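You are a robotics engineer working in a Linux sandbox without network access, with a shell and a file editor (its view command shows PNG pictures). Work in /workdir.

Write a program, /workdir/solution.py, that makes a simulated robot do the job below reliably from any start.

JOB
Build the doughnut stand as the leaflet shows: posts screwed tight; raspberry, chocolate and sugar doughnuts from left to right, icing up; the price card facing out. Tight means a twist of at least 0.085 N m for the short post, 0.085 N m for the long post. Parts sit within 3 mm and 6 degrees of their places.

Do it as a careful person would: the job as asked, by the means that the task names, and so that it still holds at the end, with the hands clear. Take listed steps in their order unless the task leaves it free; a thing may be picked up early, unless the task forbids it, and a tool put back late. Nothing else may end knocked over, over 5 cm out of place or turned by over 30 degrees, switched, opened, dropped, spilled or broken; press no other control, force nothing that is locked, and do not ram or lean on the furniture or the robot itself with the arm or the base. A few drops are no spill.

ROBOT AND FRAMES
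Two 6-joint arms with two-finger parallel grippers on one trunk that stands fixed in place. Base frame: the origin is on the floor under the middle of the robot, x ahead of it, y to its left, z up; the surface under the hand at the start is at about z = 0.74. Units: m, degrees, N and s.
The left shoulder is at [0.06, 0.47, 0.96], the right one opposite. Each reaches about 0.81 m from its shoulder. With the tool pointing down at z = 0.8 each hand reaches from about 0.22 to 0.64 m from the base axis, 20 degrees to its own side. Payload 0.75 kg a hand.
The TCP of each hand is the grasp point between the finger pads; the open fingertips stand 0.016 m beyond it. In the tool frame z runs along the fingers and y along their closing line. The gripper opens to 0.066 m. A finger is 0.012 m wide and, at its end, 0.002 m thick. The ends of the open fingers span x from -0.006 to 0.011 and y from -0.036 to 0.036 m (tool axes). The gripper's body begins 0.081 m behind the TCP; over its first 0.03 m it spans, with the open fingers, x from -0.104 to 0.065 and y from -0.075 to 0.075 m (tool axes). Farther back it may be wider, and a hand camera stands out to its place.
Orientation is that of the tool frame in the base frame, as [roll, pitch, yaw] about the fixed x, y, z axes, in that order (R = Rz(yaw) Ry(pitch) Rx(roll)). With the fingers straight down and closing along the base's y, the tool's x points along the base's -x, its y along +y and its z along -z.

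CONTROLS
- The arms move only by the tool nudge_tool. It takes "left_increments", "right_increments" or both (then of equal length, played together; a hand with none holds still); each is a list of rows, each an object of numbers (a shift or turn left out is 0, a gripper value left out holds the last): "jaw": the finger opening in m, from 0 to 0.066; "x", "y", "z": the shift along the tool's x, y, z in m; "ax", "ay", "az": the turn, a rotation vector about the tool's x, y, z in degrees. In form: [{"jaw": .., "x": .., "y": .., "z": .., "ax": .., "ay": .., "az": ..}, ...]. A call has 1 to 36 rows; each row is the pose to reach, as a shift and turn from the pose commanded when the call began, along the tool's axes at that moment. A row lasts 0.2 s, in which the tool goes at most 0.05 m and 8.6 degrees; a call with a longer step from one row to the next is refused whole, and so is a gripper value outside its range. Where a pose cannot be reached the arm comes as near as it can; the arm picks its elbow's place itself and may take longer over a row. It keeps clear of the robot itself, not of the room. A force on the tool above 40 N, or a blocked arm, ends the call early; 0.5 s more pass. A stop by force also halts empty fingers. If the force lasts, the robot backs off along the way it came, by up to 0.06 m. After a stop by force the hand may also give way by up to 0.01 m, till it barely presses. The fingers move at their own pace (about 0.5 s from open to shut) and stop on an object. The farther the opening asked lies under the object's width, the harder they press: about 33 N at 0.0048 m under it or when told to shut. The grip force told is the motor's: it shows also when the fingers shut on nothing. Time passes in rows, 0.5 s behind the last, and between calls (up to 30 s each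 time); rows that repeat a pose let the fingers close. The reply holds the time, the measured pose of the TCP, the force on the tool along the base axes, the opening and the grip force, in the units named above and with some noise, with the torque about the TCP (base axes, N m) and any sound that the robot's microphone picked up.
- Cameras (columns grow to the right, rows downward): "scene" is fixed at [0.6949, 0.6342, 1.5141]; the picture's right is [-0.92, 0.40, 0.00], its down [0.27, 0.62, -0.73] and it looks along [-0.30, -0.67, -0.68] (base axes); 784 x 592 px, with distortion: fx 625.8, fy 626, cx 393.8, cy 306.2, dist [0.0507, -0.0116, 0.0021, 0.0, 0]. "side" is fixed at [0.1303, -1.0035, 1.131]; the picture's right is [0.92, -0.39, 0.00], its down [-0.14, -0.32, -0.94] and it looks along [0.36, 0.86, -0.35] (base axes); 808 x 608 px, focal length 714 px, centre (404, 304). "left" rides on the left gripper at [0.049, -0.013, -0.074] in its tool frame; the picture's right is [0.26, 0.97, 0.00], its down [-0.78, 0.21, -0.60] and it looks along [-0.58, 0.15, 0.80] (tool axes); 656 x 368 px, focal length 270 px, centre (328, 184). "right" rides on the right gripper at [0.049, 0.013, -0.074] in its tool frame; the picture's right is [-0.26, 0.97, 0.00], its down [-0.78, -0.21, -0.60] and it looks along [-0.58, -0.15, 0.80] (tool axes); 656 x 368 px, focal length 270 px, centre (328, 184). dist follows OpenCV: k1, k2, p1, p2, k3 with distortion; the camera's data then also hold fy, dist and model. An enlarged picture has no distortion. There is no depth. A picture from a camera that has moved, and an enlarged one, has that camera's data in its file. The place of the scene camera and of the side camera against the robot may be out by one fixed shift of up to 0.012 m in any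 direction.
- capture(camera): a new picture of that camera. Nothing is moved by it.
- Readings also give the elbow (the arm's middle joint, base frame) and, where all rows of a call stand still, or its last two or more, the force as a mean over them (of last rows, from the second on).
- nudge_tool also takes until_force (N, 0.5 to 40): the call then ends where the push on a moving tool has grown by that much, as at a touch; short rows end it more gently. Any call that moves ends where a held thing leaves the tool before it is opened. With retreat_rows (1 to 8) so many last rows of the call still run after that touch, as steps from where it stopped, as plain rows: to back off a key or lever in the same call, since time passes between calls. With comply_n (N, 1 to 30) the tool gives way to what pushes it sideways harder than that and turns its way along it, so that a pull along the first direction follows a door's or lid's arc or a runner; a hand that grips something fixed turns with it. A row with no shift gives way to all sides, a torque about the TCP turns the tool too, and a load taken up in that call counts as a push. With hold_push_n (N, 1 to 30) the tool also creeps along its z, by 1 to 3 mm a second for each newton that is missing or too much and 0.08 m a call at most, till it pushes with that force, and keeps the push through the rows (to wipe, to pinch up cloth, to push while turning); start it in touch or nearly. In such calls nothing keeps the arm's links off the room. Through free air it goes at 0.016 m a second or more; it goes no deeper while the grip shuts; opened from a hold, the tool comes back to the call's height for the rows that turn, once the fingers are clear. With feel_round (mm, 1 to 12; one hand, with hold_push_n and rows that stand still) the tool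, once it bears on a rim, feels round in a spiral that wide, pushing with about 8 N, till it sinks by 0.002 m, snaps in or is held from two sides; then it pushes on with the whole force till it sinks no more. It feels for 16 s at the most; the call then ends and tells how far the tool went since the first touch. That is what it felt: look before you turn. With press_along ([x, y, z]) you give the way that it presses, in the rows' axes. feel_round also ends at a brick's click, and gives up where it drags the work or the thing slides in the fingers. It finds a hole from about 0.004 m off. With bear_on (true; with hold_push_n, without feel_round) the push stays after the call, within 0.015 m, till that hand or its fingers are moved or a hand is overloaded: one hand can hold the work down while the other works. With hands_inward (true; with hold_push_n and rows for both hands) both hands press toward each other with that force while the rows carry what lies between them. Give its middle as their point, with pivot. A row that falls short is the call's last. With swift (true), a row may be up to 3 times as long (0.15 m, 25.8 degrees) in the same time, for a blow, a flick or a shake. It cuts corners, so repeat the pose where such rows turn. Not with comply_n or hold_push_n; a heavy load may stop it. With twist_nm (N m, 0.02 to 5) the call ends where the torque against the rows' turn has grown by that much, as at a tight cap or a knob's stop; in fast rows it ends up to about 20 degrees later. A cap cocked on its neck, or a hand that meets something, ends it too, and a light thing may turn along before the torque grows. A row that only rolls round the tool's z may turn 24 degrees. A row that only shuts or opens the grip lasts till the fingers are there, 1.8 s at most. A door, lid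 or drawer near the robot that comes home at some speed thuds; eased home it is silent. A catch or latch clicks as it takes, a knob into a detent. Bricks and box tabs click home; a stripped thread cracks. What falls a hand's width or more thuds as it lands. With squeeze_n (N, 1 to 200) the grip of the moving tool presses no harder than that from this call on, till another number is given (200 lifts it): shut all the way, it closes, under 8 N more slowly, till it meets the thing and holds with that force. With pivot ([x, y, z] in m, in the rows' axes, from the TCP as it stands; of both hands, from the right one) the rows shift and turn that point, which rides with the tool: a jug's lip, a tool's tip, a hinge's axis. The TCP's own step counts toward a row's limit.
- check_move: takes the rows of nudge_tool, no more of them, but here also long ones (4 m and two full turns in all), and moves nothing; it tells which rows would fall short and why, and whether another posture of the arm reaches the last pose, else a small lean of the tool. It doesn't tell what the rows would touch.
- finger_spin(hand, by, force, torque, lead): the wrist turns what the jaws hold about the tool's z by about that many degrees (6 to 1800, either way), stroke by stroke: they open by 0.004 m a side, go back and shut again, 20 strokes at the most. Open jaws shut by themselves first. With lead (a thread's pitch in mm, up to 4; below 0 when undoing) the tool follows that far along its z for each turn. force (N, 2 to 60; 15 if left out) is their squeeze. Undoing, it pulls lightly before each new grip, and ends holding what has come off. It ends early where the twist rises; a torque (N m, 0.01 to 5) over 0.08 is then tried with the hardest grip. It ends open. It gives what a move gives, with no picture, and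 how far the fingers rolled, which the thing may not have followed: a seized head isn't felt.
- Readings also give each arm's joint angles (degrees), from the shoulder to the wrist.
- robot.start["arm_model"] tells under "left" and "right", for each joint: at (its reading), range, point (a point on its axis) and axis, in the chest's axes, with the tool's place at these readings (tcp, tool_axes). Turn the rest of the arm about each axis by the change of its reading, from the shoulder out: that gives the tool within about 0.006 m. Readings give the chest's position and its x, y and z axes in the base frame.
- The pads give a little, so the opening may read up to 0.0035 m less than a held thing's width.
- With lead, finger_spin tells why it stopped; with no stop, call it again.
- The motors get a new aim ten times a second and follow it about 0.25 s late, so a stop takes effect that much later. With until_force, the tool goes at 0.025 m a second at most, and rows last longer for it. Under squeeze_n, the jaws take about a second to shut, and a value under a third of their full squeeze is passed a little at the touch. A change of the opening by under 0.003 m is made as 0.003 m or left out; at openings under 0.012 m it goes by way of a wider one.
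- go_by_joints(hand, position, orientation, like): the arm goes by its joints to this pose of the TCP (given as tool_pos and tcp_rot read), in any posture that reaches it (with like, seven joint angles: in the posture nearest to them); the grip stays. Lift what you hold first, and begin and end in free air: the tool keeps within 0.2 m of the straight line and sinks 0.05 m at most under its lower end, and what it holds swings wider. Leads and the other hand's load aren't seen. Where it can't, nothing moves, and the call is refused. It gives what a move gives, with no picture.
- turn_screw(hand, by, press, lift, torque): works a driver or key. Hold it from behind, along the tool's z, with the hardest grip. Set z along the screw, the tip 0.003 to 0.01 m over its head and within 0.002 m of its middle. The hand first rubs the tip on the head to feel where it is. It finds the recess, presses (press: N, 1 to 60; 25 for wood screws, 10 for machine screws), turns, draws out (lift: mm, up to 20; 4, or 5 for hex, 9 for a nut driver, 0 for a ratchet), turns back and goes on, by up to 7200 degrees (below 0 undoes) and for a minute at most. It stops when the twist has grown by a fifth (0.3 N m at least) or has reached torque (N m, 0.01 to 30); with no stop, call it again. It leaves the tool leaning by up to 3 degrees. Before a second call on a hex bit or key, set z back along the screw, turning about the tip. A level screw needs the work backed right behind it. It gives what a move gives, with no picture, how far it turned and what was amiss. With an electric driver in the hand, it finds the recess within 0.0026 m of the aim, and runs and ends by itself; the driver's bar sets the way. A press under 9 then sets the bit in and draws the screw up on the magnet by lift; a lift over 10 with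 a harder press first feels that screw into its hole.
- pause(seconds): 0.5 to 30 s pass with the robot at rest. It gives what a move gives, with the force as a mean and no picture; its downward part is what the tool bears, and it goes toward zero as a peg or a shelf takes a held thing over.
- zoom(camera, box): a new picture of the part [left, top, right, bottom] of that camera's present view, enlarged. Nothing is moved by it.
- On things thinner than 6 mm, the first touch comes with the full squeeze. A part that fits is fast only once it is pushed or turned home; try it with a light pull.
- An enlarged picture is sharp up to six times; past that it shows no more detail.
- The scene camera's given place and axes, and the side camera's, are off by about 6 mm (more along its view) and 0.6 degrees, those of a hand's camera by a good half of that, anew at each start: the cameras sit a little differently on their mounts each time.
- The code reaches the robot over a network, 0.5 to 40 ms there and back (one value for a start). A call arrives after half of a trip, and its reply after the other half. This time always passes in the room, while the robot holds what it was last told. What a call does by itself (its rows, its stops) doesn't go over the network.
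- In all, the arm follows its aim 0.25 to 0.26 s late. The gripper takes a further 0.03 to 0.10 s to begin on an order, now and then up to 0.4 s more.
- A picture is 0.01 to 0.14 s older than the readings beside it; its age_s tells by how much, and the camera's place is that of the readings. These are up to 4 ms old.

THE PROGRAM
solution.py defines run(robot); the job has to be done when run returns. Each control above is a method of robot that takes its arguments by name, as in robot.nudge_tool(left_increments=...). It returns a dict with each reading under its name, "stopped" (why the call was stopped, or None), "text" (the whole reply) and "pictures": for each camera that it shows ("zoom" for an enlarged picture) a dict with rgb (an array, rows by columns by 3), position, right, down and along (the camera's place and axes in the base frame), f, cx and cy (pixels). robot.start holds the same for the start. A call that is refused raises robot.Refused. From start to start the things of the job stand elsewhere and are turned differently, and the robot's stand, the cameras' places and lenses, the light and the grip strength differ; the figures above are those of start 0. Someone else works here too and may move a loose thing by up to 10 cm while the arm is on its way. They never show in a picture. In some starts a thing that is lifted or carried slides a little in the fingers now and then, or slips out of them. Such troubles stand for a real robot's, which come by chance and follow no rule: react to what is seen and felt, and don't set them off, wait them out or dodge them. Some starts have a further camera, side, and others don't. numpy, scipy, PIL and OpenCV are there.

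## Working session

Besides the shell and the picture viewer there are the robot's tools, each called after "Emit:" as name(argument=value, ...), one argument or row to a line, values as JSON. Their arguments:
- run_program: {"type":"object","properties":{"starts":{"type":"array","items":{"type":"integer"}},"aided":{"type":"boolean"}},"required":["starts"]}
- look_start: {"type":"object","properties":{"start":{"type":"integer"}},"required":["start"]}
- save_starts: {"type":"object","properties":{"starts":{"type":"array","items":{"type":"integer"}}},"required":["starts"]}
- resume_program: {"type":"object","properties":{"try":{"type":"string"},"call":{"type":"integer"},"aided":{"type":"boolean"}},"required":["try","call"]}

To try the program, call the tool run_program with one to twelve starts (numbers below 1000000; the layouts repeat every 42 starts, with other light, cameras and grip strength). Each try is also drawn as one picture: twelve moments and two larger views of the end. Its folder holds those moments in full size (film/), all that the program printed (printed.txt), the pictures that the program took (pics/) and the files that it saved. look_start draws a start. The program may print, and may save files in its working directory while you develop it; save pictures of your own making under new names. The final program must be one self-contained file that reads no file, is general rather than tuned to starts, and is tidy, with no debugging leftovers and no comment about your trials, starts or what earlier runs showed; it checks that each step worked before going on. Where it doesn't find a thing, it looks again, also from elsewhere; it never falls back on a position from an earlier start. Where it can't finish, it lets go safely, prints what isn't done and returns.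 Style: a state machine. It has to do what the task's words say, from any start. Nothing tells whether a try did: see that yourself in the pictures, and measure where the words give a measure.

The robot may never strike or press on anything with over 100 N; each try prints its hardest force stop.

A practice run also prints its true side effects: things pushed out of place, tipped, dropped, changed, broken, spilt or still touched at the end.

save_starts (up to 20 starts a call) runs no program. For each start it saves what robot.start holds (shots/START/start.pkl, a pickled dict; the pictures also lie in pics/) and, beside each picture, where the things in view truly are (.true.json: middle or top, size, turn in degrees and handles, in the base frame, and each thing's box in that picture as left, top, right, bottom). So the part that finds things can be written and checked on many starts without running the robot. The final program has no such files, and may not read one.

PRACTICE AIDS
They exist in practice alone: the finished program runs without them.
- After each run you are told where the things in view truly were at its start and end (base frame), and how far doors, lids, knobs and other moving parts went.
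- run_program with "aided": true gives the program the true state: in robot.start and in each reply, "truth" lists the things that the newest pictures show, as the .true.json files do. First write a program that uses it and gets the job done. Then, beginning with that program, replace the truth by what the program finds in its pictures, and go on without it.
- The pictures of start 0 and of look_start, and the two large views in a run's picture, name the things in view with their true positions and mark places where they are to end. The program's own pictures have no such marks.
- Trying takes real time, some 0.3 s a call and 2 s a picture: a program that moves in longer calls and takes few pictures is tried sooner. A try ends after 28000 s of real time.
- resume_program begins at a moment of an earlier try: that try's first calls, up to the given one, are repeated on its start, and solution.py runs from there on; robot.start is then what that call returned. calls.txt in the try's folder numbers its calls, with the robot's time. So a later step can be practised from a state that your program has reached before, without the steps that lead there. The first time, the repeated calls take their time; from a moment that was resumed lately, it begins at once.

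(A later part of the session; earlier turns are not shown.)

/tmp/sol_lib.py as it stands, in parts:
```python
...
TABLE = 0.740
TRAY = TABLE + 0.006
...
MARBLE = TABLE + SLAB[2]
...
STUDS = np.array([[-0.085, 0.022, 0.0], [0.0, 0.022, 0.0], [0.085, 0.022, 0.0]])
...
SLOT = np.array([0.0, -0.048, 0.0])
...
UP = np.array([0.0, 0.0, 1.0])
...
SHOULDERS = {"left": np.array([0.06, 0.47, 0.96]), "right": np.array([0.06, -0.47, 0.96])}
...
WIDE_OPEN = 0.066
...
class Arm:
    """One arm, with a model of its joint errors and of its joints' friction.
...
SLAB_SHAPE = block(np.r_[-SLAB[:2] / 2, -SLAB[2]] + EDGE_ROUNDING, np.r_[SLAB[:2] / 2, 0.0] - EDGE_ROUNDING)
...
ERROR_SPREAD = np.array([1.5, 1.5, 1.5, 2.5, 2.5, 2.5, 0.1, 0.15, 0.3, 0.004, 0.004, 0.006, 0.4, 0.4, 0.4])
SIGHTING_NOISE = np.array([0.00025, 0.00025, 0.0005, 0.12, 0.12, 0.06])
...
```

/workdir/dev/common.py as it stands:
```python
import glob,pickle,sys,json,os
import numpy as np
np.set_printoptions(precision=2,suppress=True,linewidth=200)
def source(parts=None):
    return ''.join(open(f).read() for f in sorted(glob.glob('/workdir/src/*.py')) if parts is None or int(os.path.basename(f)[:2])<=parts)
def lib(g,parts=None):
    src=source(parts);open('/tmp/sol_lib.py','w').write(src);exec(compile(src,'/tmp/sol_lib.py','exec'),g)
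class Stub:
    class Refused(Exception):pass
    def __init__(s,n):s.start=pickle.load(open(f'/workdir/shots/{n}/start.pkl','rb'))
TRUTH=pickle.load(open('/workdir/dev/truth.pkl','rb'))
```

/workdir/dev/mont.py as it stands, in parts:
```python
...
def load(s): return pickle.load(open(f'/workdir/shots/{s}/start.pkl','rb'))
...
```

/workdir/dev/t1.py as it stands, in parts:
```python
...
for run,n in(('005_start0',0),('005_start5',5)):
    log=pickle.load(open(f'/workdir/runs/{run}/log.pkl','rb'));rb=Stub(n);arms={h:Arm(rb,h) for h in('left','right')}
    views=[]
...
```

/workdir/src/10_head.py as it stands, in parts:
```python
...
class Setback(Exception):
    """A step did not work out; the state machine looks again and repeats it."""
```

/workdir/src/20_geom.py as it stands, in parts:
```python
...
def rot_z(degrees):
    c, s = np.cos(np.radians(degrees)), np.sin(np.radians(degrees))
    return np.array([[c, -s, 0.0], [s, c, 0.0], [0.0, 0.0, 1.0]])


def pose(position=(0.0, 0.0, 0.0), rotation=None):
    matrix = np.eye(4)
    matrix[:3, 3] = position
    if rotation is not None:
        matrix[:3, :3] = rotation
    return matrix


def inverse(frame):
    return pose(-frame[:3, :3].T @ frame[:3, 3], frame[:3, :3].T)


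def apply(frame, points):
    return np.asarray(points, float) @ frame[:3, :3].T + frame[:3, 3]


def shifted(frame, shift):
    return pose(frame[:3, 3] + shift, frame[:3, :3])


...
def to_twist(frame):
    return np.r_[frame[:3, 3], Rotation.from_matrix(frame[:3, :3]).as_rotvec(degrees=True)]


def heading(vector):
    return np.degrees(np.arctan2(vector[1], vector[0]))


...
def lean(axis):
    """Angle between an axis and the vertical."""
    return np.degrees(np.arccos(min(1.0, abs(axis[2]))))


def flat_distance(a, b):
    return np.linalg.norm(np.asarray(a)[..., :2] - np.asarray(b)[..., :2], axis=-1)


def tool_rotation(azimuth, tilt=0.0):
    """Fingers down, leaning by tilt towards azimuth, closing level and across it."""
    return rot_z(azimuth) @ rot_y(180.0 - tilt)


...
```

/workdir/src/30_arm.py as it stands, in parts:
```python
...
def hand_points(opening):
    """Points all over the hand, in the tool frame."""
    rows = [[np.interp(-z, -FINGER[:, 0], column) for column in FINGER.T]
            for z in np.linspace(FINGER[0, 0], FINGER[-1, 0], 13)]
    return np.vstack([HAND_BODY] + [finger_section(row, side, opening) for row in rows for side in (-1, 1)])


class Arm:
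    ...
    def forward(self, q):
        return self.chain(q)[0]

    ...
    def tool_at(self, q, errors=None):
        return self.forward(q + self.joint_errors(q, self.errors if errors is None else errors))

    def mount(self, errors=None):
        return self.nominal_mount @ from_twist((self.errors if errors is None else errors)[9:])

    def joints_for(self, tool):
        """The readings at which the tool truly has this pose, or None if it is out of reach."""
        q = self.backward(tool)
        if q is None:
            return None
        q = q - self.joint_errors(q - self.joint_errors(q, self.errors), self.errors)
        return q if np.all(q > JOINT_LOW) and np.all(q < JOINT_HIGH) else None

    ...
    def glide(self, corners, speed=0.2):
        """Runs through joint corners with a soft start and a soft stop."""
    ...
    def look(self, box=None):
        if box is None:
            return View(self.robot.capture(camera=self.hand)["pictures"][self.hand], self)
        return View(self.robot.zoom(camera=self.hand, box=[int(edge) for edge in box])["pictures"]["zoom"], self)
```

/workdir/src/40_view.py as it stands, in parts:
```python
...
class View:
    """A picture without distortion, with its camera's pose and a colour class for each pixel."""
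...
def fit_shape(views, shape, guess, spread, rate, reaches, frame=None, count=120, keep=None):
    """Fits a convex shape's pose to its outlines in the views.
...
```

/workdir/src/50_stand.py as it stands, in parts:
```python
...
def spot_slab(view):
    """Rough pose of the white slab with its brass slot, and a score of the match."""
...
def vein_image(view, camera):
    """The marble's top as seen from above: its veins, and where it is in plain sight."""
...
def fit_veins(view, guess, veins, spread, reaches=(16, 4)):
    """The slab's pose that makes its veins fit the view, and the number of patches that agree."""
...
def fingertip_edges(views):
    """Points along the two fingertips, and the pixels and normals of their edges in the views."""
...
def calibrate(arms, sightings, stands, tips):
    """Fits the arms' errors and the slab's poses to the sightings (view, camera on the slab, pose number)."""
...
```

View /workdir/start0/pics/000_scene.png

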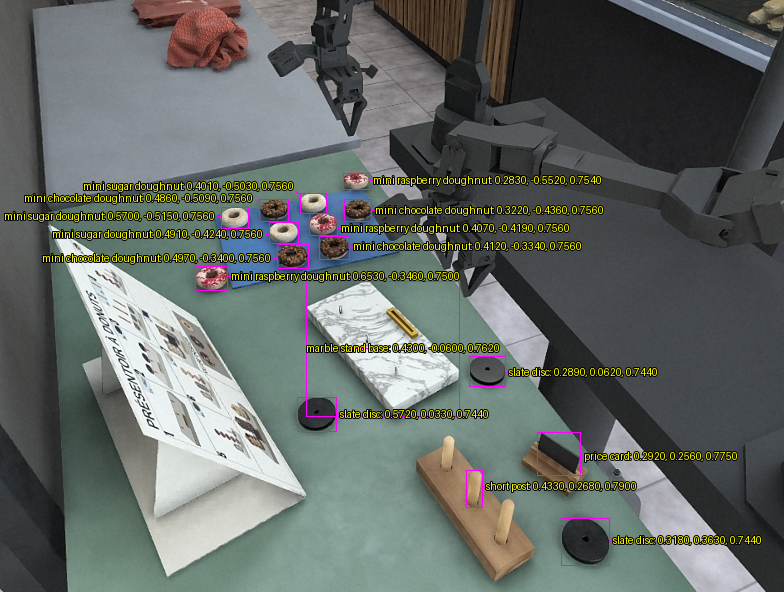

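```bash
cd /workdir && ls runs/* | head -40; ls start0/pics shots/0 shots/0/pics 2>/dev/null; python3 -c "
import pickle,numpy as np
T=pickle.load(open('dev/truth.pkl','rb'))
print(type(T)); t=T[0]
print(t if not isinstance(t,dict) else {k:v for k,v in t.items()})
" | cut -c1-3000; cat dev/e3.py; cat dev/tile.py
```

```text
runs/003_start0:
calls.txt
film
film.png
pics
printed.txt
solution.py

runs/004_start0:
calls.txt
film
film.png
pics
printed.txt
solution.py

runs/005_start0:
calls.txt
film
film.png
log.pkl
pics
printed.txt
solution.py

runs/005_start5:
calls.txt
film
film.png
log.pkl
pics
printed.txt
solution.py

runs/006_start5:
calls.txt
film
film.png
log.pkl
pics
shots/0:
pics
start.pkl

shots/0/pics:
000_left.json
000_left.png
000_left.true.json
000_right.json
000_right.png
000_right.true.json
000_scene.json
000_scene.png
000_scene.true.json
000_side.json
000_side.png
000_side.true.json

start0/pics:
000_left.json
000_left.png
000_right.json
000_right.png
000_scene.json
000_scene.png
000_side.json
000_side.png
<class 'dict'>
[{'name': 'marble stand base', 'centre': [0.43, -0.06, 0.762], 'size': [0.27, 0.13, 0.045], 'yaw': -79.0, 'tilt': 0, 'foot_top_z': [0.74, 0.785], 'box': [36, 36, 349, 167]}, {'name': 'price card', 'centre': [0.292, 0.256, 0.775], 'size': [0.06, 0.003, 0.046], 'yaw': -67.0, 'tilt': 0, 'foot_top_z': [0.752, 0.798], 'box': [535, 27, 647, 54]}, {'name': 'slate disc', 'centre': [0.318, 0.363, 0.744], 'size': [0.058, 0.058, 0.009], 'yaw': -24.0, 'tilt': 0, 'foot_top_z': [0.74, 0.749], 'box': [592, 53, 656, 111]}, {'name': 'mini raspberry doughnut', 'centre': [0.407, -0.419, 0.756], 'size': [0.056, 0.053, 0.021], 'yaw': 86.0, 'tilt': 0, 'foot_top_z': [0.746, 0.767]}, {'name': 'mini raspberry doughnut', 'centre': [0.653, -0.346, 0.75], 'size': [0.056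, 0.053, 0.021], 'yaw': 78.0, 'tilt': 0, 'foot_top_z': [0.74, 0.761]}, {'name': 'mini raspberry doughnut', 'centre': [0.283, -0.552, 0.754], 'size': [0.056, 0.053, 0.021], 'yaw': -113.0, 'tilt': 9, 'foot_top_z': [0.738, 0.77]}, {'name': 'slate disc', 'centre': [0.572, 0.033, 0.744], 'size': [0.058, 0.058, 0.009], 'yaw': 9.0, 'tilt': 0, 'foot_top_z': [0.74, 0.749], 'box': [267, 195, 309, 229]}, {'name': 'mini chocolate doughnut', 'centre': [0.322, -0.436, 0.756], 'size': [0.056, 0.053, 0.021], 'yaw': 80.0, 'tilt': 0, 'foot_top_z': [0.746, 0.767]}, {'name': 'mini chocolate doughnut', 'centre': [0.497, -0.34, 0.756], 'size': [0.056, 0.053, 0.021], 'yaw': -6.0, 'tilt': 0, 'foot_top_z': [0.746, 0.767]}, {'name': 'mini chocolate doughnut', 'centre': [0.486, -0.509, 0.756], 'size': [0.056, 0.053, 0.021], 'yaw': 61.0, 'tilt': 0, 'foot_top_z': [0.746, 0.767]}, {'name': 'mini chocolate doughnut', 'centre': [0.412, -0.334, 0.756], 'size': [0.056, 0.053, 0.021], 'yaw': 128.0, 'tilt': 0, 'foot_top_z': [0.746, 0.767]}, {'name': 'slate disc', 'centre': [0.289, 0.062, 0.744], 'size': [0.058, 0.058, 0.009], 'yaw': -77.0, 'tilt': 0, 'foot_top_z': [0.74, 0.749], 'box': [337, 0, 389, 15]}, {'name': 'mini sugar doughnut', 'centre': [0.401, -0.503, 0.756], 'size': [0.056, 0.053, 0.021], 'yaw': -165.0, 'tilt': 0, 'foot_top_z': [0.746, 0.767]}, {'name': 'mini sugar doughnut', 'centre': [0.57, -0.515, 0.756], 'size': [0.056, 0.053, 0.021], 'yaw': -98.0, 'tilt': 0, 'foot_top_z': [0.746, 0.767]}, {'name': 'mini sugar doughnut', 'centre': [0.491, -0.424, 0.756], 'size': [0.056, 0.053, 0.021], 'yaw': -31.0, 'tilt': 0, 'foot_top_z': [0.746, 0.767]}, {'name': 'short post', 'centre': [0.433, 0.268, 0.79], 'size': [0.014, 0.014, 0.085], 'yaw': -83.0, 'tilt': 0, 'foot_top_z': [0.748, 0.833], 'box': [490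, 163, 537, 206]}]
import pickle
OFF=np.array([0.79,-0.27-.19*5,1.03,-1.35,-1.57+.2,2.36])
def run(robot):
    log=[]
    L,R=A(robot,'left',log),A(robot,'right',log)
    R.go(down('right',[0.55,-0.45,1.15],40))
    side=robot.start['pictures']['side'];sp=np.array(side['position'])
    P=np.array([0.36,0.1,0.88]);v=sp-(P+[0,0,.07]);v/=np.linalg.norm(v)
    z=np.array([0,0,-1.]);z=z-v*(z@v);z/=np.linalg.norm(z)
    def box(cam,P,w):
        X=np.array([cam['right'],cam['down'],cam['along']])@(P-np.array(cam['position']));u=X[:2]/X[2]*cam['f']+[cam['cx'],cam['cy']];w=w/X[2]*cam['f']
        return [u[0]-w*1.33,u[1]-w,u[0]+w*1.33,u[1]+w]
    for name,x in(('yz',v),('xz',np.cross(v,z))):
        T=pose(np.array([x,np.cross(z,x),z]).T,P)
        for jaw in(0.066,0.0):
            L.go(T,jaw=jaw,hold=4);L.shot('side',box(side,P-z*.075,.11),tag='shape')
    R.go(down('right',[0.35,-0.45,1.0],0))
    q=ik('left',down('left',[0.40,0.1,0.9]));L.goq(q,jaw=0.02)
    for i in range(8):L.rec(robot.pause(seconds=.5),'still')
    for i in range(8):L.rows([q],tag='still2')
    for j in range(6):
        for d in list(np.arange(0,2.4,.2))+list(np.arange(2.4,-.1,-.2)):
            L.rows([q+d*np.eye(6)[j]],tag='ramp%d'%j)
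    for d in np.arange(0,.03,.002):
        L.rows([ik('left',down('left',[0.40,0.1,0.9-d]))],tag='desc')
    pickle.dump(log,open('log.pkl','wb'))
import sys, cv2, numpy as np, os
# tile.py out cols width files...
out=sys.argv[1]; cols=int(sys.argv[2]); w=int(sys.argv[3])
ims=[]
for f in sys.argv[4:]:
    im=cv2.imread(f); im=cv2.resize(im,(w,int(im.shape[0]*w/im.shape[1])),interpolation=cv2.INTER_AREA if im.shape[1]>w else cv2.INTER_CUBIC)
    cv2.putText(im,os.path.basename(f)[:-4],(4,14),0,0.5,(0,255,255),1); ims.append(im)
rows=[]
for i in range(0,len(ims),cols):
    r=ims[i:i+cols]; h=max(x.shape[0] for x in r)
    r=[np.pad(x,((0,h-x.shape[0]),(0,0),(0,0))) for x in r]+[np.zeros((h,w,3),np.uint8)]*(cols-len(r))
    rows.append(np.hstack(r))
cv2.imwrite(out,np.vstack(rows))
```

```bash
cd /workdir/dev && cat > l1.py <<'E'
from common import *
lib(globals(),50)
for n in range(32):
    T=TRUTH[n];b=[t for t in T if 'base' in t['name']]
    if not b: print(n,'nobase');continue
    b=b[0];B=pose((*b['centre'][:2],MARBLE),rot_z(b['yaw']))
    s=apply(B,np.vstack([STUDS,SLOT]))
    p=[t for t in T if 'post' in t['name']];d=[flat_distance(t['centre'],SHOULDERS['left']) for t in T if 'disc' in t['name']]
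    print(n,b['centre'][:2],b['yaw'],'L',flat_distance(s,SHOULDERS['left']),'R',flat_distance(s,SHOULDERS['right']),'post',[(t['centre'][:2],t['yaw'],round(float(flat_distance(t['centre'],SHOULDERS['left'])),2)) for t in p],'disc',np.array(d))
E
python3 l1.py
```

```text
0 [0.43, -0.06] -79.0 L [0.58 0.66 0.73 0.63] R [0.62 0.57 0.53 0.51] post [([0.433, 0.268], -83.0, 0.42)] disc [0.28 0.67 0.47]
1 [0.503, 0.043] 23.0 L [0.57 0.6  0.63 0.66] R [0.61 0.69 0.76 0.66] post [([0.632, 0.339], -99.0, 0.59)] disc [0.57 0.42 0.43]
2 [0.555, -0.068] 82.0 L [0.77 0.71 0.66 0.77] R [0.56 0.62 0.69 0.67] post [([0.621, 0.241], -101.0, 0.61)] disc [0.48 0.44 0.36]
3 [0.462, -0.06] -5.0 L [0.59 0.65 0.71 0.7 ] R [0.54 0.59 0.65 0.54] post [([0.49, 0.319], -93.0, 0.46)] disc [0.51 0.42 0.63]
4 [0.398, 0.118] -8.0 L [0.41 0.47 0.55 0.52] R [0.67 0.7  0.73 0.63] post [([0.665, 0.334], -124.0, 0.62)] disc [0.28 0.48 0.4 ]
5 [0.427, 0.074] -59.0 L [0.46 0.54 0.63 0.53] R [0.72 0.68 0.65 0.61] post [([0.606, 0.375], -91.0, 0.55)] disc [0.45 0.35 0.64]
6 [0.506, 0.077] -98.0 L [0.57 0.61 0.66 0.55] R [0.79 0.72 0.65 0.68] post [([0.541, 0.379], -98.0, 0.49)] disc [0.59 0.36 0.44]
7 [0.413, -0.001] -18.0 L [0.51 0.58 0.65 0.62] R [0.59 0.61 0.64 0.54] post [([0.48, 0.334], -60.0, 0.44)] disc [0.38 0.6  0.46]
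8 [0.473, -0.047] 1.0 L [0.59 0.64 0.7  0.7 ] R [0.55 0.61 0.67 0.56] post [([0.581, 0.282], -67.0, 0.55)] disc [0.45 0.59 0.49]
9 [0.459, 0.009] 33.0 L [0.58 0.59 0.61 0.66] R [0.55 0.63 0.71 0.61] post [([0.545, 0.324], -90.0, 0.51)] disc [0.47 0.36 0.41]
10 [0.48, 0.024] 33.0 L [0.58 0.59 0.61 0.66] R [0.58 0.66 0.74 0.64] post [([0.57, 0.336], -59.0, 0.53)] disc [0.31 0.5  0.42]
11 [0.51, 0.03] 18.0 L [0.57 0.61 0.65 0.67] R [0.61 0.68 0.76 0.65] post [([0.519, 0.308], -97.0, 0.49)] disc [0.58 0.41 0.5 ]
12 [0.474, 0.026] 93.0 L [0.66 0.59 0.53 0.64] R [0.57 0.63 0.7  0.68] post [([0.553, 0.281], -123.0, 0.53)] disc [0.49 0.82 0.65]
13 [0.356, 0.068] -75.0 L [0.43 0.51 0.59 0.48] R [0.69 0.63 0.57 0.58] post [([0.603, 0.253], -127.0, 0.58)] disc [0.4  0.35 0.7 ]
14 [0.51, 0.04] -80.0 L [0.57 0.64 0.7  0.6 ] R [0.75 0.7  0.65 0.64] post [([0.598, 0.325], -93.0, 0.56)] disc [0.66 0.41 0.68]
15 [0.478, -0.046] 162.0 L [0.75 0.68 0.61 0.64] R [0.62 0.58 0.54 0.64] post [([0.574, 0.285], -100.0, 0.55)] disc [0.48 0.49 0.41]
16 [0.494, -0.027] -160.0 L [0.71 0.68 0.66 0.62] R [0.69 0.61 0.53 0.64] post [([0.601, 0.236], -81.0, 0.59)] disc [0.5  0.43 0.39]
17 [0.419, 0.044] -81.0 L [0.5  0.57 0.64 0.53] R [0.7  0.64 0.59 0.59] post [([0.597, 0.312], -84.0, 0.56)] disc [0.43 0.54 0.65]
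18 [0.588, 0.048] 93.0 L [0.72 0.66 0.6  0.71] R [0.67 0.72 0.78 0.78] post [([0.541, 0.346], -127.0, 0.5)] disc [0.3  0.48 0.61]
19 [0.503, -0.072] 40.0 L [0.68 0.68 0.68 0.75] R [0.51 0.6  0.68 0.6 ] post [([0.618, 0.22], -98.0, 0.61)] disc [0.45 0.51 0.45]
20 [0.5, 0.03] -90.0 L [0.58 0.64 0.7  0.59] R [0.75 0.68 0.62 0.64] post [([0.645, 0.325], -86.0, 0.6)] disc [0.48 0.57 0.75]
21 [0.414, 0.036] 47.0 L [0.56 0.54 0.53 0.61] R [0.54 0.62 0.7  0.61] post [([0.49, 0.337], -73.0, 0.45)] disc [0.3  0.6  0.65]
22 [0.402, 0.064] -76.0 L [0.47 0.54 0.62 0.51] R [0.71 0.65 0.6  0.6 ] post [([0.607, 0.302], -103.0, 0.57)] disc [0.44 0.25 0.64]
23 [0.525, 0.038] 177.0 L [0.72 0.65 0.59 0.61] R [0.73 0.67 0.62 0.73] post [([0.599, 0.261], -122.0, 0.58)] disc [0.33 0.46 0.7 ]
24 [0.383, 0.05] 116.0 L [0.61 0.53 0.44 0.54] R [0.55 0.59 0.64 0.65] post [([0.463, 0.328], -63.0, 0.43)] disc [0.41 0.62 0.66]
25 [0.409, 0.037] 143.0 L [0.64 0.56 0.48 0.55] R [0.6  0.59 0.6  0.66] post [([0.612, 0.321], -122.0, 0.57)] disc [0.38 0.71 0.34]
26 [0.449, 0.095] -5.0 L [0.46 0.53 0.6  0.57] R [0.67 0.71 0.75 0.64] post [([0.623, 0.337], -77.0, 0.58)] disc [0.57 0.45 0.45]
27 [0.438, -0.009] 83.0 L [0.66 0.59 0.54 0.65] R [0.51 0.58 0.66 0.62] post [([0.64, 0.306], -90.0, 0.6)] disc [0.51 0.72 0.67]
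28 [0.56, 0.061] -7.0 L [0.56 0.63 0.71 0.67] R [0.7  0.75 0.8  0.69] post [([0.591, 0.309], -88.0, 0.55)] disc [0.54 0.42 0.42]
29 [0.492, 0.099] -84.0 L [0.53 0.58 0.65 0.54] R [0.79 0.73 0.67 0.68] post [([0.538, 0.429], -119.0, 0.48)] disc [0.64 0.36 0.35]
30 [0.496, -0.066] -175.0 L [0.76 0.71 0.67 0.65] R [0.65 0.58 0.51 0.62] post [([0.556, 0.218], -110.0, 0.56)] disc [0.35 0.47 0.46]
31 [0.521, -0.025] -55.0 L [0.6  0.68 0.76 0.67] R [0.68 0.66 0.66 0.59] post [([0.538, 0.273], -91.0, 0.52)] disc [0.4  0.43 0.26]
```

```bash
cd /workdir && df -h . | tail -1 && ls runs/005_start0/pics | head -6 && cat runs/005_start0/pics/$(ls runs/005_start0/pics | grep json | sed -n 6p) && head -5 runs/005_start0/calls.txt | cut -c1-300 && nproc
```

```text
/dev/vda        252G  2.0G   80G   3% /
000_left.json
000_left.png
000_right.json
000_right.png
000_scene.json
000_scene.png
{"position": [0.2835, 0.0845, 0.9679], "right": [0.5835, 0.808, -0.0809], "down": [0.5739, -0.3398, 0.7452], "along": [0.5746, -0.4814, -0.662], "f": 269.9, "cx": 328.0, "cy": 184.0, "age_s": 0.02}1 0.8 s go_by_joints
2 1.5 s go_by_joints
3 4.2 s nudge_tool
4 5.5 s nudge_tool
5 7.4 s nudge_tool
2
```

```bash
cd /workdir && python3 dev/tile.py out/a.png 3 520 shots/21/pics/000_scene.png shots/21/pics/000_left.png shots/21/pics/000_right.png shots/4/pics/000_scene.png shots/4/pics/000_left.png shots/4/pics/000_right.png
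```

```text
(no output)
```

View /workdir/out/a.png

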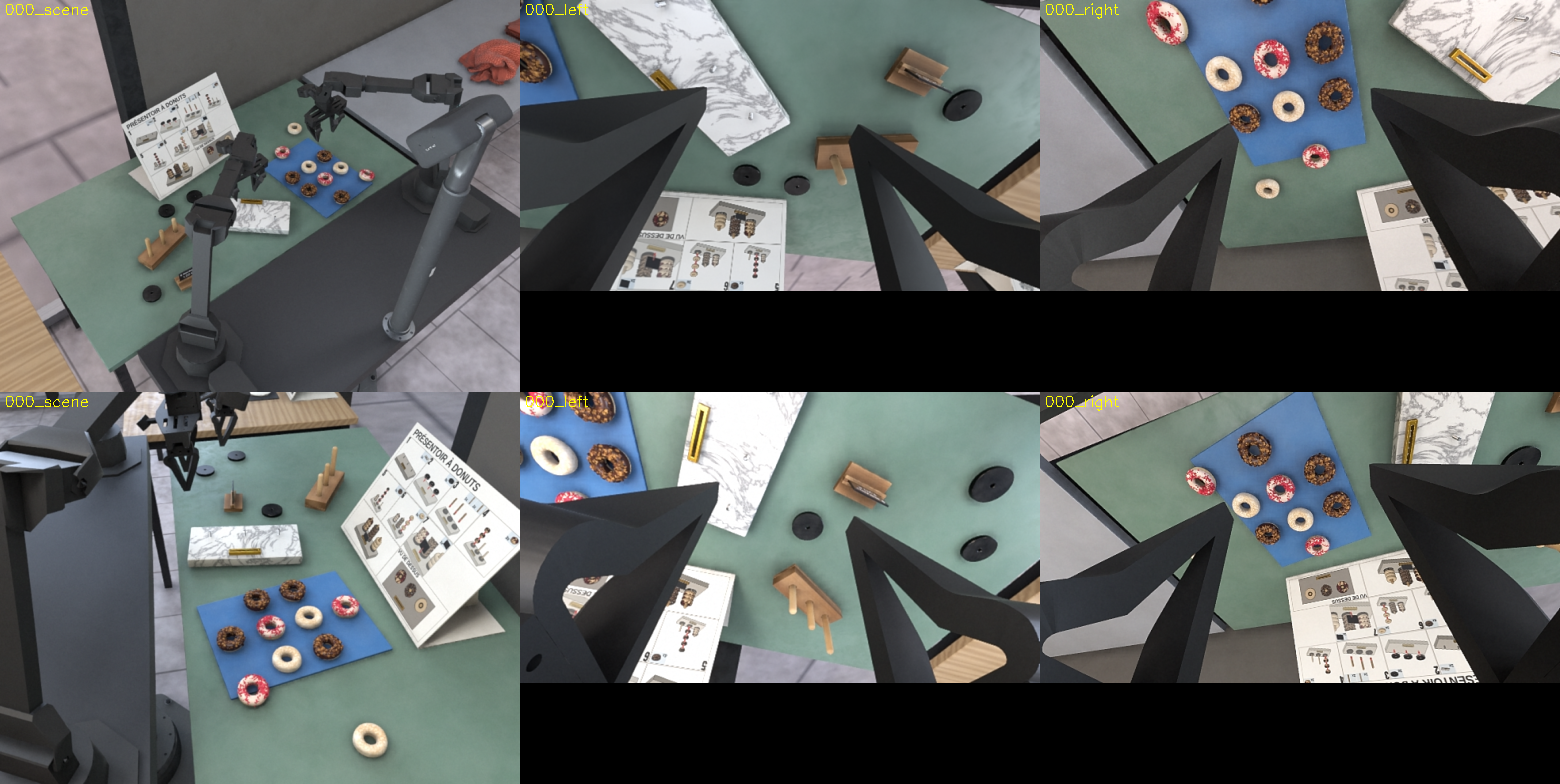

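```bash
cd /workdir && cat > src/35_room.py <<'E'
# ---------------------------------------------------------------- keeping clear
def prism(centre, top, half=(0.0, 0.0), radius=0.0, yaw=0.0, slope=0.0):
    """An obstacle from the table up to top: a box grown by radius, leaning along its x by slope."""
    return np.array([centre[0], centre[1], top, half[0], half[1], radius,
                     np.cos(np.radians(yaw)), np.sin(np.radians(yaw)), slope])


def clearance(points, obstacles):
    """The least distance from points (..., n, 3) to the obstacles; below zero inside one."""
    if not len(obstacles):
        return np.full(points.shape[:-2], 1.0)
    x, y, top, half_x, half_y, radius, cos, sin, slope = np.array(obstacles, np.float32).T
    points = points.astype(np.float32)
    dx, dy, z = points[..., 0:1] - x, points[..., 1:2] - y, points[..., 2:3]
    along = np.abs(dx * cos + dy * sin - slope * (z - TABLE)) - half_x
    across = np.abs(dy * cos - dx * sin) - half_y
    beside = np.hypot(np.maximum(along, 0), np.maximum(across, 0)) + np.minimum(np.maximum(along, across), 0) - radius
    gap = np.hypot(np.maximum(beside, 0), np.maximum(z - top, 0)) + np.minimum(np.maximum(beside, z - top), 0)
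    return gap.min(axis=(-1, -2))


GROUND = prism((0.5, 0.0), TRAY, (2.0, 2.0))


def moving_points(arm):
    points = hand_points(arm.opening)
    return points if arm.load is None else np.vstack([points, arm.load])


def raised(arm, tool, height):
    """Joints for this pose lifted to a height, drawn in towards the shoulder as far as that needs."""
    inward = np.r_[arm.shoulder[:2] - tool[:2, 3], 0.0] / flat_distance(arm.shoulder, tool[:3, 3])
    for pull in np.arange(0.0, 0.2, 0.01):
        q = arm.joints_for(shifted(tool, pull * inward + max(0.0, height - tool[2, 3]) * UP))
        if q is not None:
            return q
    return None


def route_clearance(arm, corners, obstacles):
    """By how much a route keeps more than its due distance, which is less near its two ends."""
    points, route = moving_points(arm), [arm.q]
    for corner in corners:
        route += list(np.linspace(route[-1], corner, int(np.abs(corner - route[-1]).max() / 2.0) + 2)[1:])
    tools = [arm.tool_at(q) for q in route]
    gaps = np.array([clearance(apply(tool, points), obstacles) for tool in tools])
    places = np.array([tool[:3, 3] for tool in tools])
    due = np.full(len(route), 0.025)
    for end in (0, -1):
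        due = np.minimum(due, gaps[end] - 0.003 + 0.2 * np.maximum(np.linalg.norm(places - places[end], axis=1) - 0.04, 0))
    return np.min(gaps - due)


def travel(arm, goal, obstacles, speed=0.2):
    """Takes the arm to these joints by the lowest route that is clear."""
    obstacles, routes = list(obstacles) + [GROUND], []
    for height in (0.0, 0.82, 0.86, 0.90, 0.94, 0.98, 1.04, 1.10):
        corners = [raised(arm, arm.tool, height), raised(arm, arm.tool_at(goal), height), goal] if height else [goal]
        if any(corner is None for corner in corners):
            continue
        routes.append((route_clearance(arm, corners, obstacles), corners))
        if routes[-1][0] >= 0:
            break
    spare, corners = max(routes, key=lambda route: route[0])
    if spare < -0.015:
        raise Setback(f"the {arm.hand} arm has no clear route")
    arm.glide(corners, speed)


def tool_seeing(arm, target, distance, rotation, row=110):
    """The tool pose with this rotation from which the target shows in the given row, midway across."""
    ray = np.array([0.0, (row - 184) / 270, 1.0])
    return pose(target - rotation @ apply(arm.mount(), distance * ray / np.linalg.norm(ray)), rotation)


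E
cat > src/55_calib.py <<'E'
def calibration_poses(arm, stand, obstacles, count, seed):
    """Views of the slab that tell most about the arm's errors, in a short order."""
    random, points, choices = np.random.default_rng(seed), hand_points(WIDE_OPEN), []
    bearing, corners = heading(stand[:3, 3] - arm.shoulder), apply(stand, SLAB_SHAPE)
    for _ in range(6000):
        rotation = (tool_rotation(bearing + random.uniform(-70, 70), random.uniform(-15, 50))
                    @ rot_z(random.uniform(-160, 160)))
        tool = tool_seeing(arm, stand[:3, 3], random.uniform(0.21, 0.36), rotation, random.uniform(70, 130))
        camera = tool @ arm.mount()
        q = arm.joints_for(tool)
        if q is None or q[4] < 20 or q[2] < 30 or lean(camera[:3, 3] - stand[:3, 3]) * 0 > 1:
            continue
        sight = camera[:3, 3] - stand[:3, 3]
        local = apply(inverse(camera), corners)
        if (lean(sight / np.linalg.norm(sight)) < 50 and np.min(local[:, 1] / local[:, 2]) > -0.80
                and clearance(apply(tool, points), obstacles) > 0.03):
            choices.append(q)
        if len(choices) == 200:
            break
    slopes = []
    for q in choices:
        back = inverse(arm.tool_at(q) @ arm.mount()) @ stand
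        moves = [inverse(stand) @ arm.tool_at(q, errors) @ arm.mount(errors) @ back
                 for errors in arm.errors + 0.1 * np.diag(ERROR_SPREAD)]
        own = np.array([to_twist(move) for move in moves]).T / 0.1
        slopes.append(np.hstack([own, np.diag((0.01, 0.01, 0, 0, 0, 2.0))[:, [0, 1, 5]]]) / SIGHTING_NOISE[:, None])
    known, chosen = np.eye(18), []
    while len(chosen) < min(count, len(choices)):
        gains = [np.linalg.slogdet(known + slope.T @ slope)[1] * (k not in chosen) for k, slope in enumerate(slopes)]
        chosen.append(int(np.argmax(gains)))
        known += slopes[chosen[-1]].T @ slopes[chosen[-1]]
    left, order = [choices[k] for k in chosen], [arm.q]
    while left:
        order.append(left.pop(int(np.argmin([np.abs(q - order[-1]).max() for q in left]))))
    return order[1:]


E
sed -i 's/ or lean(camera\[:3, 3\] - stand\[:3, 3\]) \* 0 > 1//' src/55_calib.py
cd dev && cat > t2.py <<'E'
from common import *
lib(globals(),55)
import time
for n in (0,18,30,4):
    rb=Stub(n);arms={h:Arm(rb,h) for h in('left','right')}
    b=[t for t in TRUTH[n] if 'base' in t['name']][0];B=pose((*b['centre'][:2],MARBLE),rot_z(b['yaw']))
    obs=[prism((0.5,0),0.86,(2,2)),prism((0.63+0.5,0),1.05,(0.5,1),slope=0.3)]
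    for a in arms.values():
        t=time.time();Q=calibration_poses(a,B,obs,8,0);print(n,a.hand,len(Q),round(time.time()-t,1))
        if n in(0,18):
            for q in Q:print(np.round(q),a.forward(q)[:3,3])
E
python3 t2.py
```

```text
0 left 8 0.7
[ 79.  42.  50. -30.  81.  91.] [ 0.26 -0.07  0.96]
[ 57.   4. 110.   2.  30.  47.] [0.31 0.07 0.97]
[ 31.  17. 103.  56.  56. -18.] [0.38 0.12 0.94]
[ 44.   8. 120.  77.  23.   4.] [0.34 0.09 0.93]
[ 31.  46.  41.  26.  95. -70.] [0.49 0.11 0.96]
[ 73.   8. 113. -61.  38. -47.] [0.3  0.06 0.96]
[  44.    9.  108.   29.   26. -164.] [0.39 0.09 0.96]
[ 30.  53.  34.  44.  84. 131.] [0.52 0.05 0.97]
0 right 8 0.7
[ 16.  10. 109.  50.  66. -17.] [ 0.39 -0.23  0.95]
[ 49.  52.  35.   1. 103.  13.] [ 0.41 -0.06  0.92]
[ 71.  10.  99. -30.  70.   6.] [ 0.28 -0.12  0.97]
[ 50.  -9. 127.  20.  25.  60.] [ 0.29 -0.14  0.97]
[ 13.  44.  58.  48.  85. 146.] [ 0.55 -0.21  0.94]
[ 23.   3. 126.  68.  28. 152.] [ 0.41 -0.22  0.93]
[ 82.  38.  66. -42.  77. 162.] [0.27 0.04 0.94]
[  65.   -0.  126.  -71.   27. -113.] [ 0.31 -0.12  0.95]
18 left 8 0.9
[ 59.  41.  54. -29.  76.  60.] [0.43 0.02 0.95]
[ 39.   8. 105.   5.  34.   3.] [0.43 0.16 0.97]
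[ 30.  12. 107.  53.  26.  47.] [0.47 0.15 0.96]
[ 17.  22.  96.  54.  56. -14.] [0.49 0.2  0.94]
[ 58.  49.  32. -39.  96. -65.] [0.46 0.05 1.  ]
[  56.   51.   38.  -34.   79. -132.] [0.49 0.02 0.94]
[ 43.  12. 108. -46.  26. -65.] [0.47 0.17 0.95]
[ 18.  42.  48.  33.  69. 166.] [0.62 0.19 0.98]
18 right 8 0.9
[ 62.  50.  38. -28.  78.  28.] [0.43 0.03 0.94]
[44. 19. 95. 28. 30. 36.] [ 0.43 -0.06  0.95]
[34. 20. 96. 46. 39. -0.] [ 0.45 -0.1   0.95]
[ 24.  34.  68.  38.  65. -29.] [ 0.53 -0.14  0.96]
[ 55.  21.  93. -51.  37. -62.] [ 0.45 -0.07  0.97]
[ 46.  35.  57.   3.  48. 141.] [0.51 0.   1.01]
[ 64.  51.  37. -34.  65. 159.] [0.44 0.08 0.96]
[ 24.  51.  46.  43.  62. 155.] [ 0.6  -0.1   0.93]
30 left 8 0.9
30 right 8 0.8
4 left 8 0.6
4 right 8 0.8
```

```bash
cd /workdir && cat >> src/55_calib.py <<'E'
class Stand:
    """The marble base: where it is, what its veins look like, and the sightings that calibrate the arms."""

    def __init__(self, arms):
        self.arms, self.poses, self.veins = arms, [], None
        self.sightings, self.tips, self.pose = [], {}, None

    def place(self, local):
        return apply(self.pose, local)

    def locate(self, view, guess, rough):
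        """The slab's pose as this view alone shows it, or None."""
        if rough or self.veins is None:
            guess, support = fit_shape([view], SLAB_SHAPE, guess, (0.03, 0.03, 0.02, 5, 5, 8), rate_slab,
                                       (0.035, 0.015, 0.006, 0.003, 0.002), count=200)
            if support < 0.6:
                return None
        if self.veins is None:
            return guess
        found, agreeing = fit_veins(view, guess, self.veins, (0.01, 0.01, 0.01, 3, 3, 3), (8, 3))
        return found if agreeing >= 25 else None

    def learn_veins(self, views, cameras):
        """Merges the views into one picture of the veins; returns the cameras, now placed by it."""
        for _ in range(2):
            images = [vein_image(view, camera) for view, camera in zip(views, cameras)]
            weight = sum(weight for _, weight in images)
            veins = sum(image for image, _ in images) / np.maximum(weight, 1)
            self.veins = np.where(weight > 0, veins, np.nan).astype(np.float32)
            cameras = [inverse(fit_veins(view, view.pose @ inverse(camera), self.veins, (0.01, 0.01, 0.01, 3, 3, 3),
                                         (5,))[0]) @ view.pose for view, camera in zip(views, cameras)]
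        return cameras

    def calibrate_on(self, views, guess):
        """Adds views of the slab where it now lies, and fits the arms and its pose anew."""
        seen = [(view, self.locate(view, guess, rough=True)) for view in views]
        cameras = [inverse(found) @ view.pose for view, found in seen if found is not None]
        views = [view for view, found in seen if found is not None]
        if len(views) < 0.6 * len(seen):
            raise Setback("the base does not show where it was expected")
        if self.veins is None:
            cameras = self.learn_veins(views, cameras)
        arm = views[0].arm
        if arm not in self.tips:
            self.tips[arm] = (views[0], fingertip_edges(views))
        sightings = self.sightings + [(view, camera, len(self.poses)) for view, camera in zip(views, cameras)]
        poses, misfit = calibrate(list(self.tips), sightings, self.poses + [guess], self.tips.values())
        self.sightings, self.poses, self.pose = sightings, poses, poses[-1]
        return misfit


E
cat > dev/hook.py <<'E'


# ================= dev hook
import pickle, time, traceback
np.set_printoptions(precision=2, suppress=True, linewidth=200)
LOG = []


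class Logged:
    def __init__(self, robot):
        self._r, self.start, self.Refused, self.t, self.n, self.pics = robot, robot.start, robot.Refused, 0.0, 0, 0
        self.truth = robot.start.get("truth")

    def __getattr__(self, name):
        def call(**kw):
            reply = getattr(self._r, name)(**kw)
            self.n += 1
            self.t = reply.get("t", self.t)
            slim = {k: v for k, v in reply.items() if k not in ("pictures", "truth")}
            if reply.get("truth"):
                self.truth = reply["truth"]
            LOG.append(dict(kind="call", n=self.n, name=name, kw=kw, reply=slim, truth=reply.get("truth")))
            return reply
        return call


_view_init = View.__init__
TAG = [""]


def _logged_view(self, picture, arm=None):
    tint = arm.table_tint if arm else None
    _view_init(self, picture, arm)
    meta = {k: v for k, v in picture.items() if k != "rgb"}
    self.index = sum(e["kind"] == "view" for e in LOG)
    LOG.append(dict(kind="view", index=self.index, meta=meta, png=cv2.imencode(".png", self.rgb[..., ::-1])[1].tobytes(), tag=TAG[0], tint=tint,
                    hand=arm and arm.hand, q=arm and arm.q.copy(), opening=arm and arm.opening, errors=arm and arm.errors.copy()))


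View.__init__ = _logged_view


def note(**kw):
    LOG.append(dict(kind="note", **kw))


def dev_main(body):
    def run(robot):
        r = Logged(robot)
        try:
            body(r)
        except Exception:
            traceback.print_exc(limit=-4)
            print(traceback.format_exc(limit=-4))
        print("calls", r.n, "t", r.t, "views", sum(e["kind"] == "view" for e in LOG), "cpu", round(time.process_time()))
        pickle.dump(LOG, open("log.pkl", "wb"))
    return run


E
cat > dev/build.py <<'E'
import sys;sys.path.insert(0,'/workdir/dev')
from common import source
s=source()
if len(sys.argv)>1:
    s+=open('/workdir/dev/hook.py').read()+''.join(open(f'/workdir/dev/{a}.py').read() for a in sys.argv[1:])
else: s=s.rstrip()+'\n'
compile(s,'solution.py','exec');open('/workdir/solution.py','w').write(s);print(len(s.splitlines()),'lines')
E
cat >> dev/common.py <<'E'

import cv2
class Run:
    """A logged try: views rebuilt offline."""
    def __init__(s,path,g,own_errors=True):
        s.path=path if '/' in path else sorted(glob.glob(f'/workdir/runs/{path}*'))[-1]
        s.log=pickle.load(open(s.path+'/log.pkl','rb'));s.n=int(s.path.split('start')[-1]);s.g=g
        s.robot=Stub(s.n%42 if s.n%42<32 else 0)
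        s.entries=[e for e in s.log if e['kind']=='view'];s.notes=[e for e in s.log if e['kind']=='note'];s.calls=[e for e in s.log if e['kind']=='call']
        s.arms={h:g['Arm'](s.robot,h) for h in('left','right')}
        for h,a in s.arms.items():
            es=[e for e in s.entries if e['hand']==h]
            if es:a.errors=es[-1]['errors'].copy()
    def rgb(s,i):return cv2.imdecode(np.frombuffer(s.entries[i]['png'],np.uint8),1)[...,::-1].copy()
    def view(s,i,then=False):
        e=s.entries[i];a=s.arms[e['hand']] if e['hand'] else None
        if a:
            a.q=e['q'];a.opening=e['opening'];a.table_tint=e['tint']
            if then:a.errors=e['errors'].copy()
        v=s.g['View'](dict(e['meta'],rgb=s.rgb(i)),a);v.index=i;return v
    def tagged(s,tag):return [e['index'] for e in s.entries if e['tag']==tag]
def sheet(ims,out,cols=3,w=520,labels=None):
    res=[]
    for k,im in enumerate(ims):
        im=np.asarray(im)
        if im.ndim==2:im=np.dstack([np.clip(im*255 if im.dtype!=np.uint8 else im,0,255).astype(np.uint8)]*3)
        im=cv2.resize(im[...,::-1].copy(),(w,int(im.shape[0]*w/im.shape[1])),interpolation=cv2.INTER_AREA if im.shape[1]>w else cv2.INTER_CUBIC)
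        cv2.putText(im,str(labels[k] if labels else k),(4,14),0,0.5,(0,255,255),1);res.append(im)
    rows=[]
    for i in range(0,len(res),cols):
        r=res[i:i+cols];h=max(x.shape[0] for x in r)
        rows.append(np.hstack([np.pad(x,((0,h-x.shape[0]),(0,0),(0,0))) for x in r]+[np.zeros((h,w,3),np.uint8)]*(cols-len(r))))
    cv2.imwrite('/workdir/out/'+out,np.vstack(rows))
E
cat > dev/show.py <<'E'
# show.py run cols width idx|a-b|tag ...
from common import *
lib(globals())
r=Run(sys.argv[1],globals());idx=[]
for a in sys.argv[4:]:
    if a[0].isdigit():
        p=a.split('-');idx+=list(range(int(p[0]),int(p[-1])+1))
    else:idx+=r.tagged(a)
idx=[i for i in idx if i<len(r.entries)]
sheet([r.rgb(i) for i in idx],'a.png',int(sys.argv[2]),int(sys.argv[3]),[f"{i} {r.entries[i]['tag']}" for i in idx])
E
cat > dev/x0.py <<'E'
def park(arm, obs):
    travel(arm, arm.joints_for(pose(arm.shoulder * (1, 1, 0) + (0.20, -0.10 * arm.side, 1.05), tool_rotation(-20 * arm.side))), obs)


def viewpoint(arm, target, distance, tilts=(0, -10, 10, 20, 30, 40)):
    for tilt in tilts:
        q = arm.joints_for(tool_seeing(arm, target, distance, tool_rotation(heading(target - arm.shoulder), tilt)))
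        if q is not None:
            return q


def prepare(robot, hands=("left", "right"), survey=True):
    arms = {h: Arm(robot, h) for h in ("left", "right")}
    L, R = arms["left"], arms["right"]
    obs = [prism((0.5, 0), 0.86, (2, 2)), prism((0.61 + 0.5, 0), 1.05, (0.5, 1), slope=0.3)]
    park(R, obs)
    stand, B = Stand(arms), None
    for h in hands:
        a = arms[h]
        TAG[0] = "survey"
        views = []
        spots = [(0.36, 0.52), (0.58, 0.52), (0.58, 0.22), (0.36, 0.22), (0.58, -0.03), (0.36, -0.03)] if h == "left" else [(0.36, -0.52), (0.58, -0.52), (0.58, -0.25), (0.36, -0.25)]
        for x, y in (spots if survey else spots[-2:] if h == "left" else []):
            q = viewpoint(a, np.array([x, y, TABLE]), 0.38)
            travel(a, q, obs)
            views.append(a.look())
        if B is None:
            B, sc = max((spot_slab(v) for v in views[-3:]), key=lambda f: f[1])
            print("slab", B[:3, 3], heading(B[:3, 0]), sc)
        TAG[0] = "cal"
        views = []
        for q in calibration_poses(a, B, obs, 8, 0):
            travel(a, q, obs)
            views.append(a.look())
        print(h, "misfit", stand.calibrate_on(views, B), a.errors[:9], a.errors[9:12] * 1e3, a.errors[12:], stand.pose[:2, 3] * 1e3, heading(stand.pose[:3, 0]))
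        B = stand.pose
        note(what="stand", pose=stand.pose, veins=stand.veins, errors={k: v.errors for k, v in arms.items()})
        if len(hands) > 1:
            park(a, obs)
    return L, R, stand


E
cat > dev/x1.py <<'E'
def body(robot):
    L, R, stand = prepare(robot)
    TAG[0] = "scene"
    View(robot.zoom(camera="scene", box=[0, 0, 784, 592])["pictures"]["zoom"])
    print(L.lag_trim.T, R.lag_trim.T)


run = dev_main(body)
E
python3 dev/build.py x0 x1
```

```text
940 lines
```

Emit:
run_program(
  starts=[21],
)

```text
start 21: the program ran to its end; ended at 122 s after 59 calls; force stops 0; side effects: none; picture: runs/008_start21/film.png
truly, at the start (base frame, m): marble stand base middle [0.414, 0.036, 0.762], turned 47.0 degrees; price card middle [0.334, 0.344, 0.775], turned -95.0 degrees; slate disc middle [0.362, 0.461, 0.744], turned -149.0 degrees; mini raspberry doughnut middle [0.38, -0.286, 0.756], turned 94.0 degrees; mini raspberry doughnut middle [0.585, -0.253, 0.756], turned 114.0 degrees; mini raspberry doughnut middle [0.3, -0.419, 0.756], turned -170.0 degrees; slate disc middle [0.62, 0.248, 0.744], turned -28.0 degrees; mini chocolate doughnut middle [0.279, -0.269, 0.756], turned 67.0 degrees; mini chocolate doughnut middle [0.459, -0.195, 0.756], turned 2.0 degrees; mini chocolate doughnut middle [0.47, -0.365, 0.756], turned 69.0 degrees; mini chocolate doughnut middle [0.374, -0.201, 0.756], turned 136.0 degrees; slate disc middle [0.614, 0.134, 0.744], turned -12.0 degrees; mini sugar doughnut middle [0.385, -0.371, 0.756], turned -157.0 degrees; mini sugar doughnut middle [0.667, -0.386, 0.75], turned 16.0 degrees; mini sugar doughnut middle [0.465, -0.28, 0.756], turned -23.0 degrees; short post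 middle [0.49, 0.337, 0.79], turned -73.0 degrees
truly, at the end (base frame, m): marble stand base middle [0.414, 0.036, 0.762], turned 47.0 degrees; price card middle [0.334, 0.344, 0.775], turned -95.0 degrees; slate disc middle [0.362, 0.461, 0.744], turned -149.0 degrees; mini raspberry doughnut middle [0.38, -0.286, 0.756], turned 94.0 degrees; mini raspberry doughnut middle [0.585, -0.253, 0.756], turned 114.0 degrees; mini raspberry doughnut middle [0.3, -0.419, 0.756], turned -170.0 degrees; slate disc middle [0.62, 0.248, 0.744], turned -28.0 degrees; mini chocolate doughnut middle [0.279, -0.269, 0.756], turned 67.0 degrees; mini chocolate doughnut middle [0.459, -0.195, 0.756], turned 2.0 degrees; mini chocolate doughnut middle [0.47, -0.365, 0.756], turned 69.0 degrees; mini chocolate doughnut middle [0.374, -0.201, 0.756], turned 136.0 degrees; slate disc middle [0.614, 0.134, 0.744], turned -12.0 degrees; mini sugar doughnut middle [0.385, -0.371, 0.756], turned -157.0 degrees; mini sugar doughnut middle [0.667, -0.386, 0.75], turned 16.0 degrees; mini sugar doughnut middle [0.465, -0.28, 0.756], turned -23.0 degrees; short post middle [0.49, 0.337, 0.79], turned -73.0 degrees
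slab [0.41 0.03 0.77] 45.0 1.3873444
left misfit 1.058799677009474 [ 0.16  0.46  0.22 -1.51  0.25  1.81 -0.03 -0.14  0.29] [-0.99 -3.62  7.58] [0.23 0.05 0.03] [416.93  37.77] 47.795387260619485
right misfit 1.1258563490733693 [ 0.03  0.38 -0.19 -1.05  0.87 -0.94 -0.03  0.01  0.07] [-0.05 -1.75 -0.52] [ 0.23 -0.06 -0.09] [413.83  32.98] 46.74245022191982
[[-0.07  0.06  0.33 -0.   -0.39 -0.11]
 [ 0.   -0.18  0.01  0.01 -0.12  0.01]] [[ 0.09  0.05 -0.16  0.04 -0.32  0.03]
 [-0.04  0.04  0.11 -0.04  0.12  0.16]]
calls 59 t 122.3 views 27 cpu 15
```

```bash
cd /workdir/dev && python3 show.py 008 4 420 0-26
```

```text
(no output)
```

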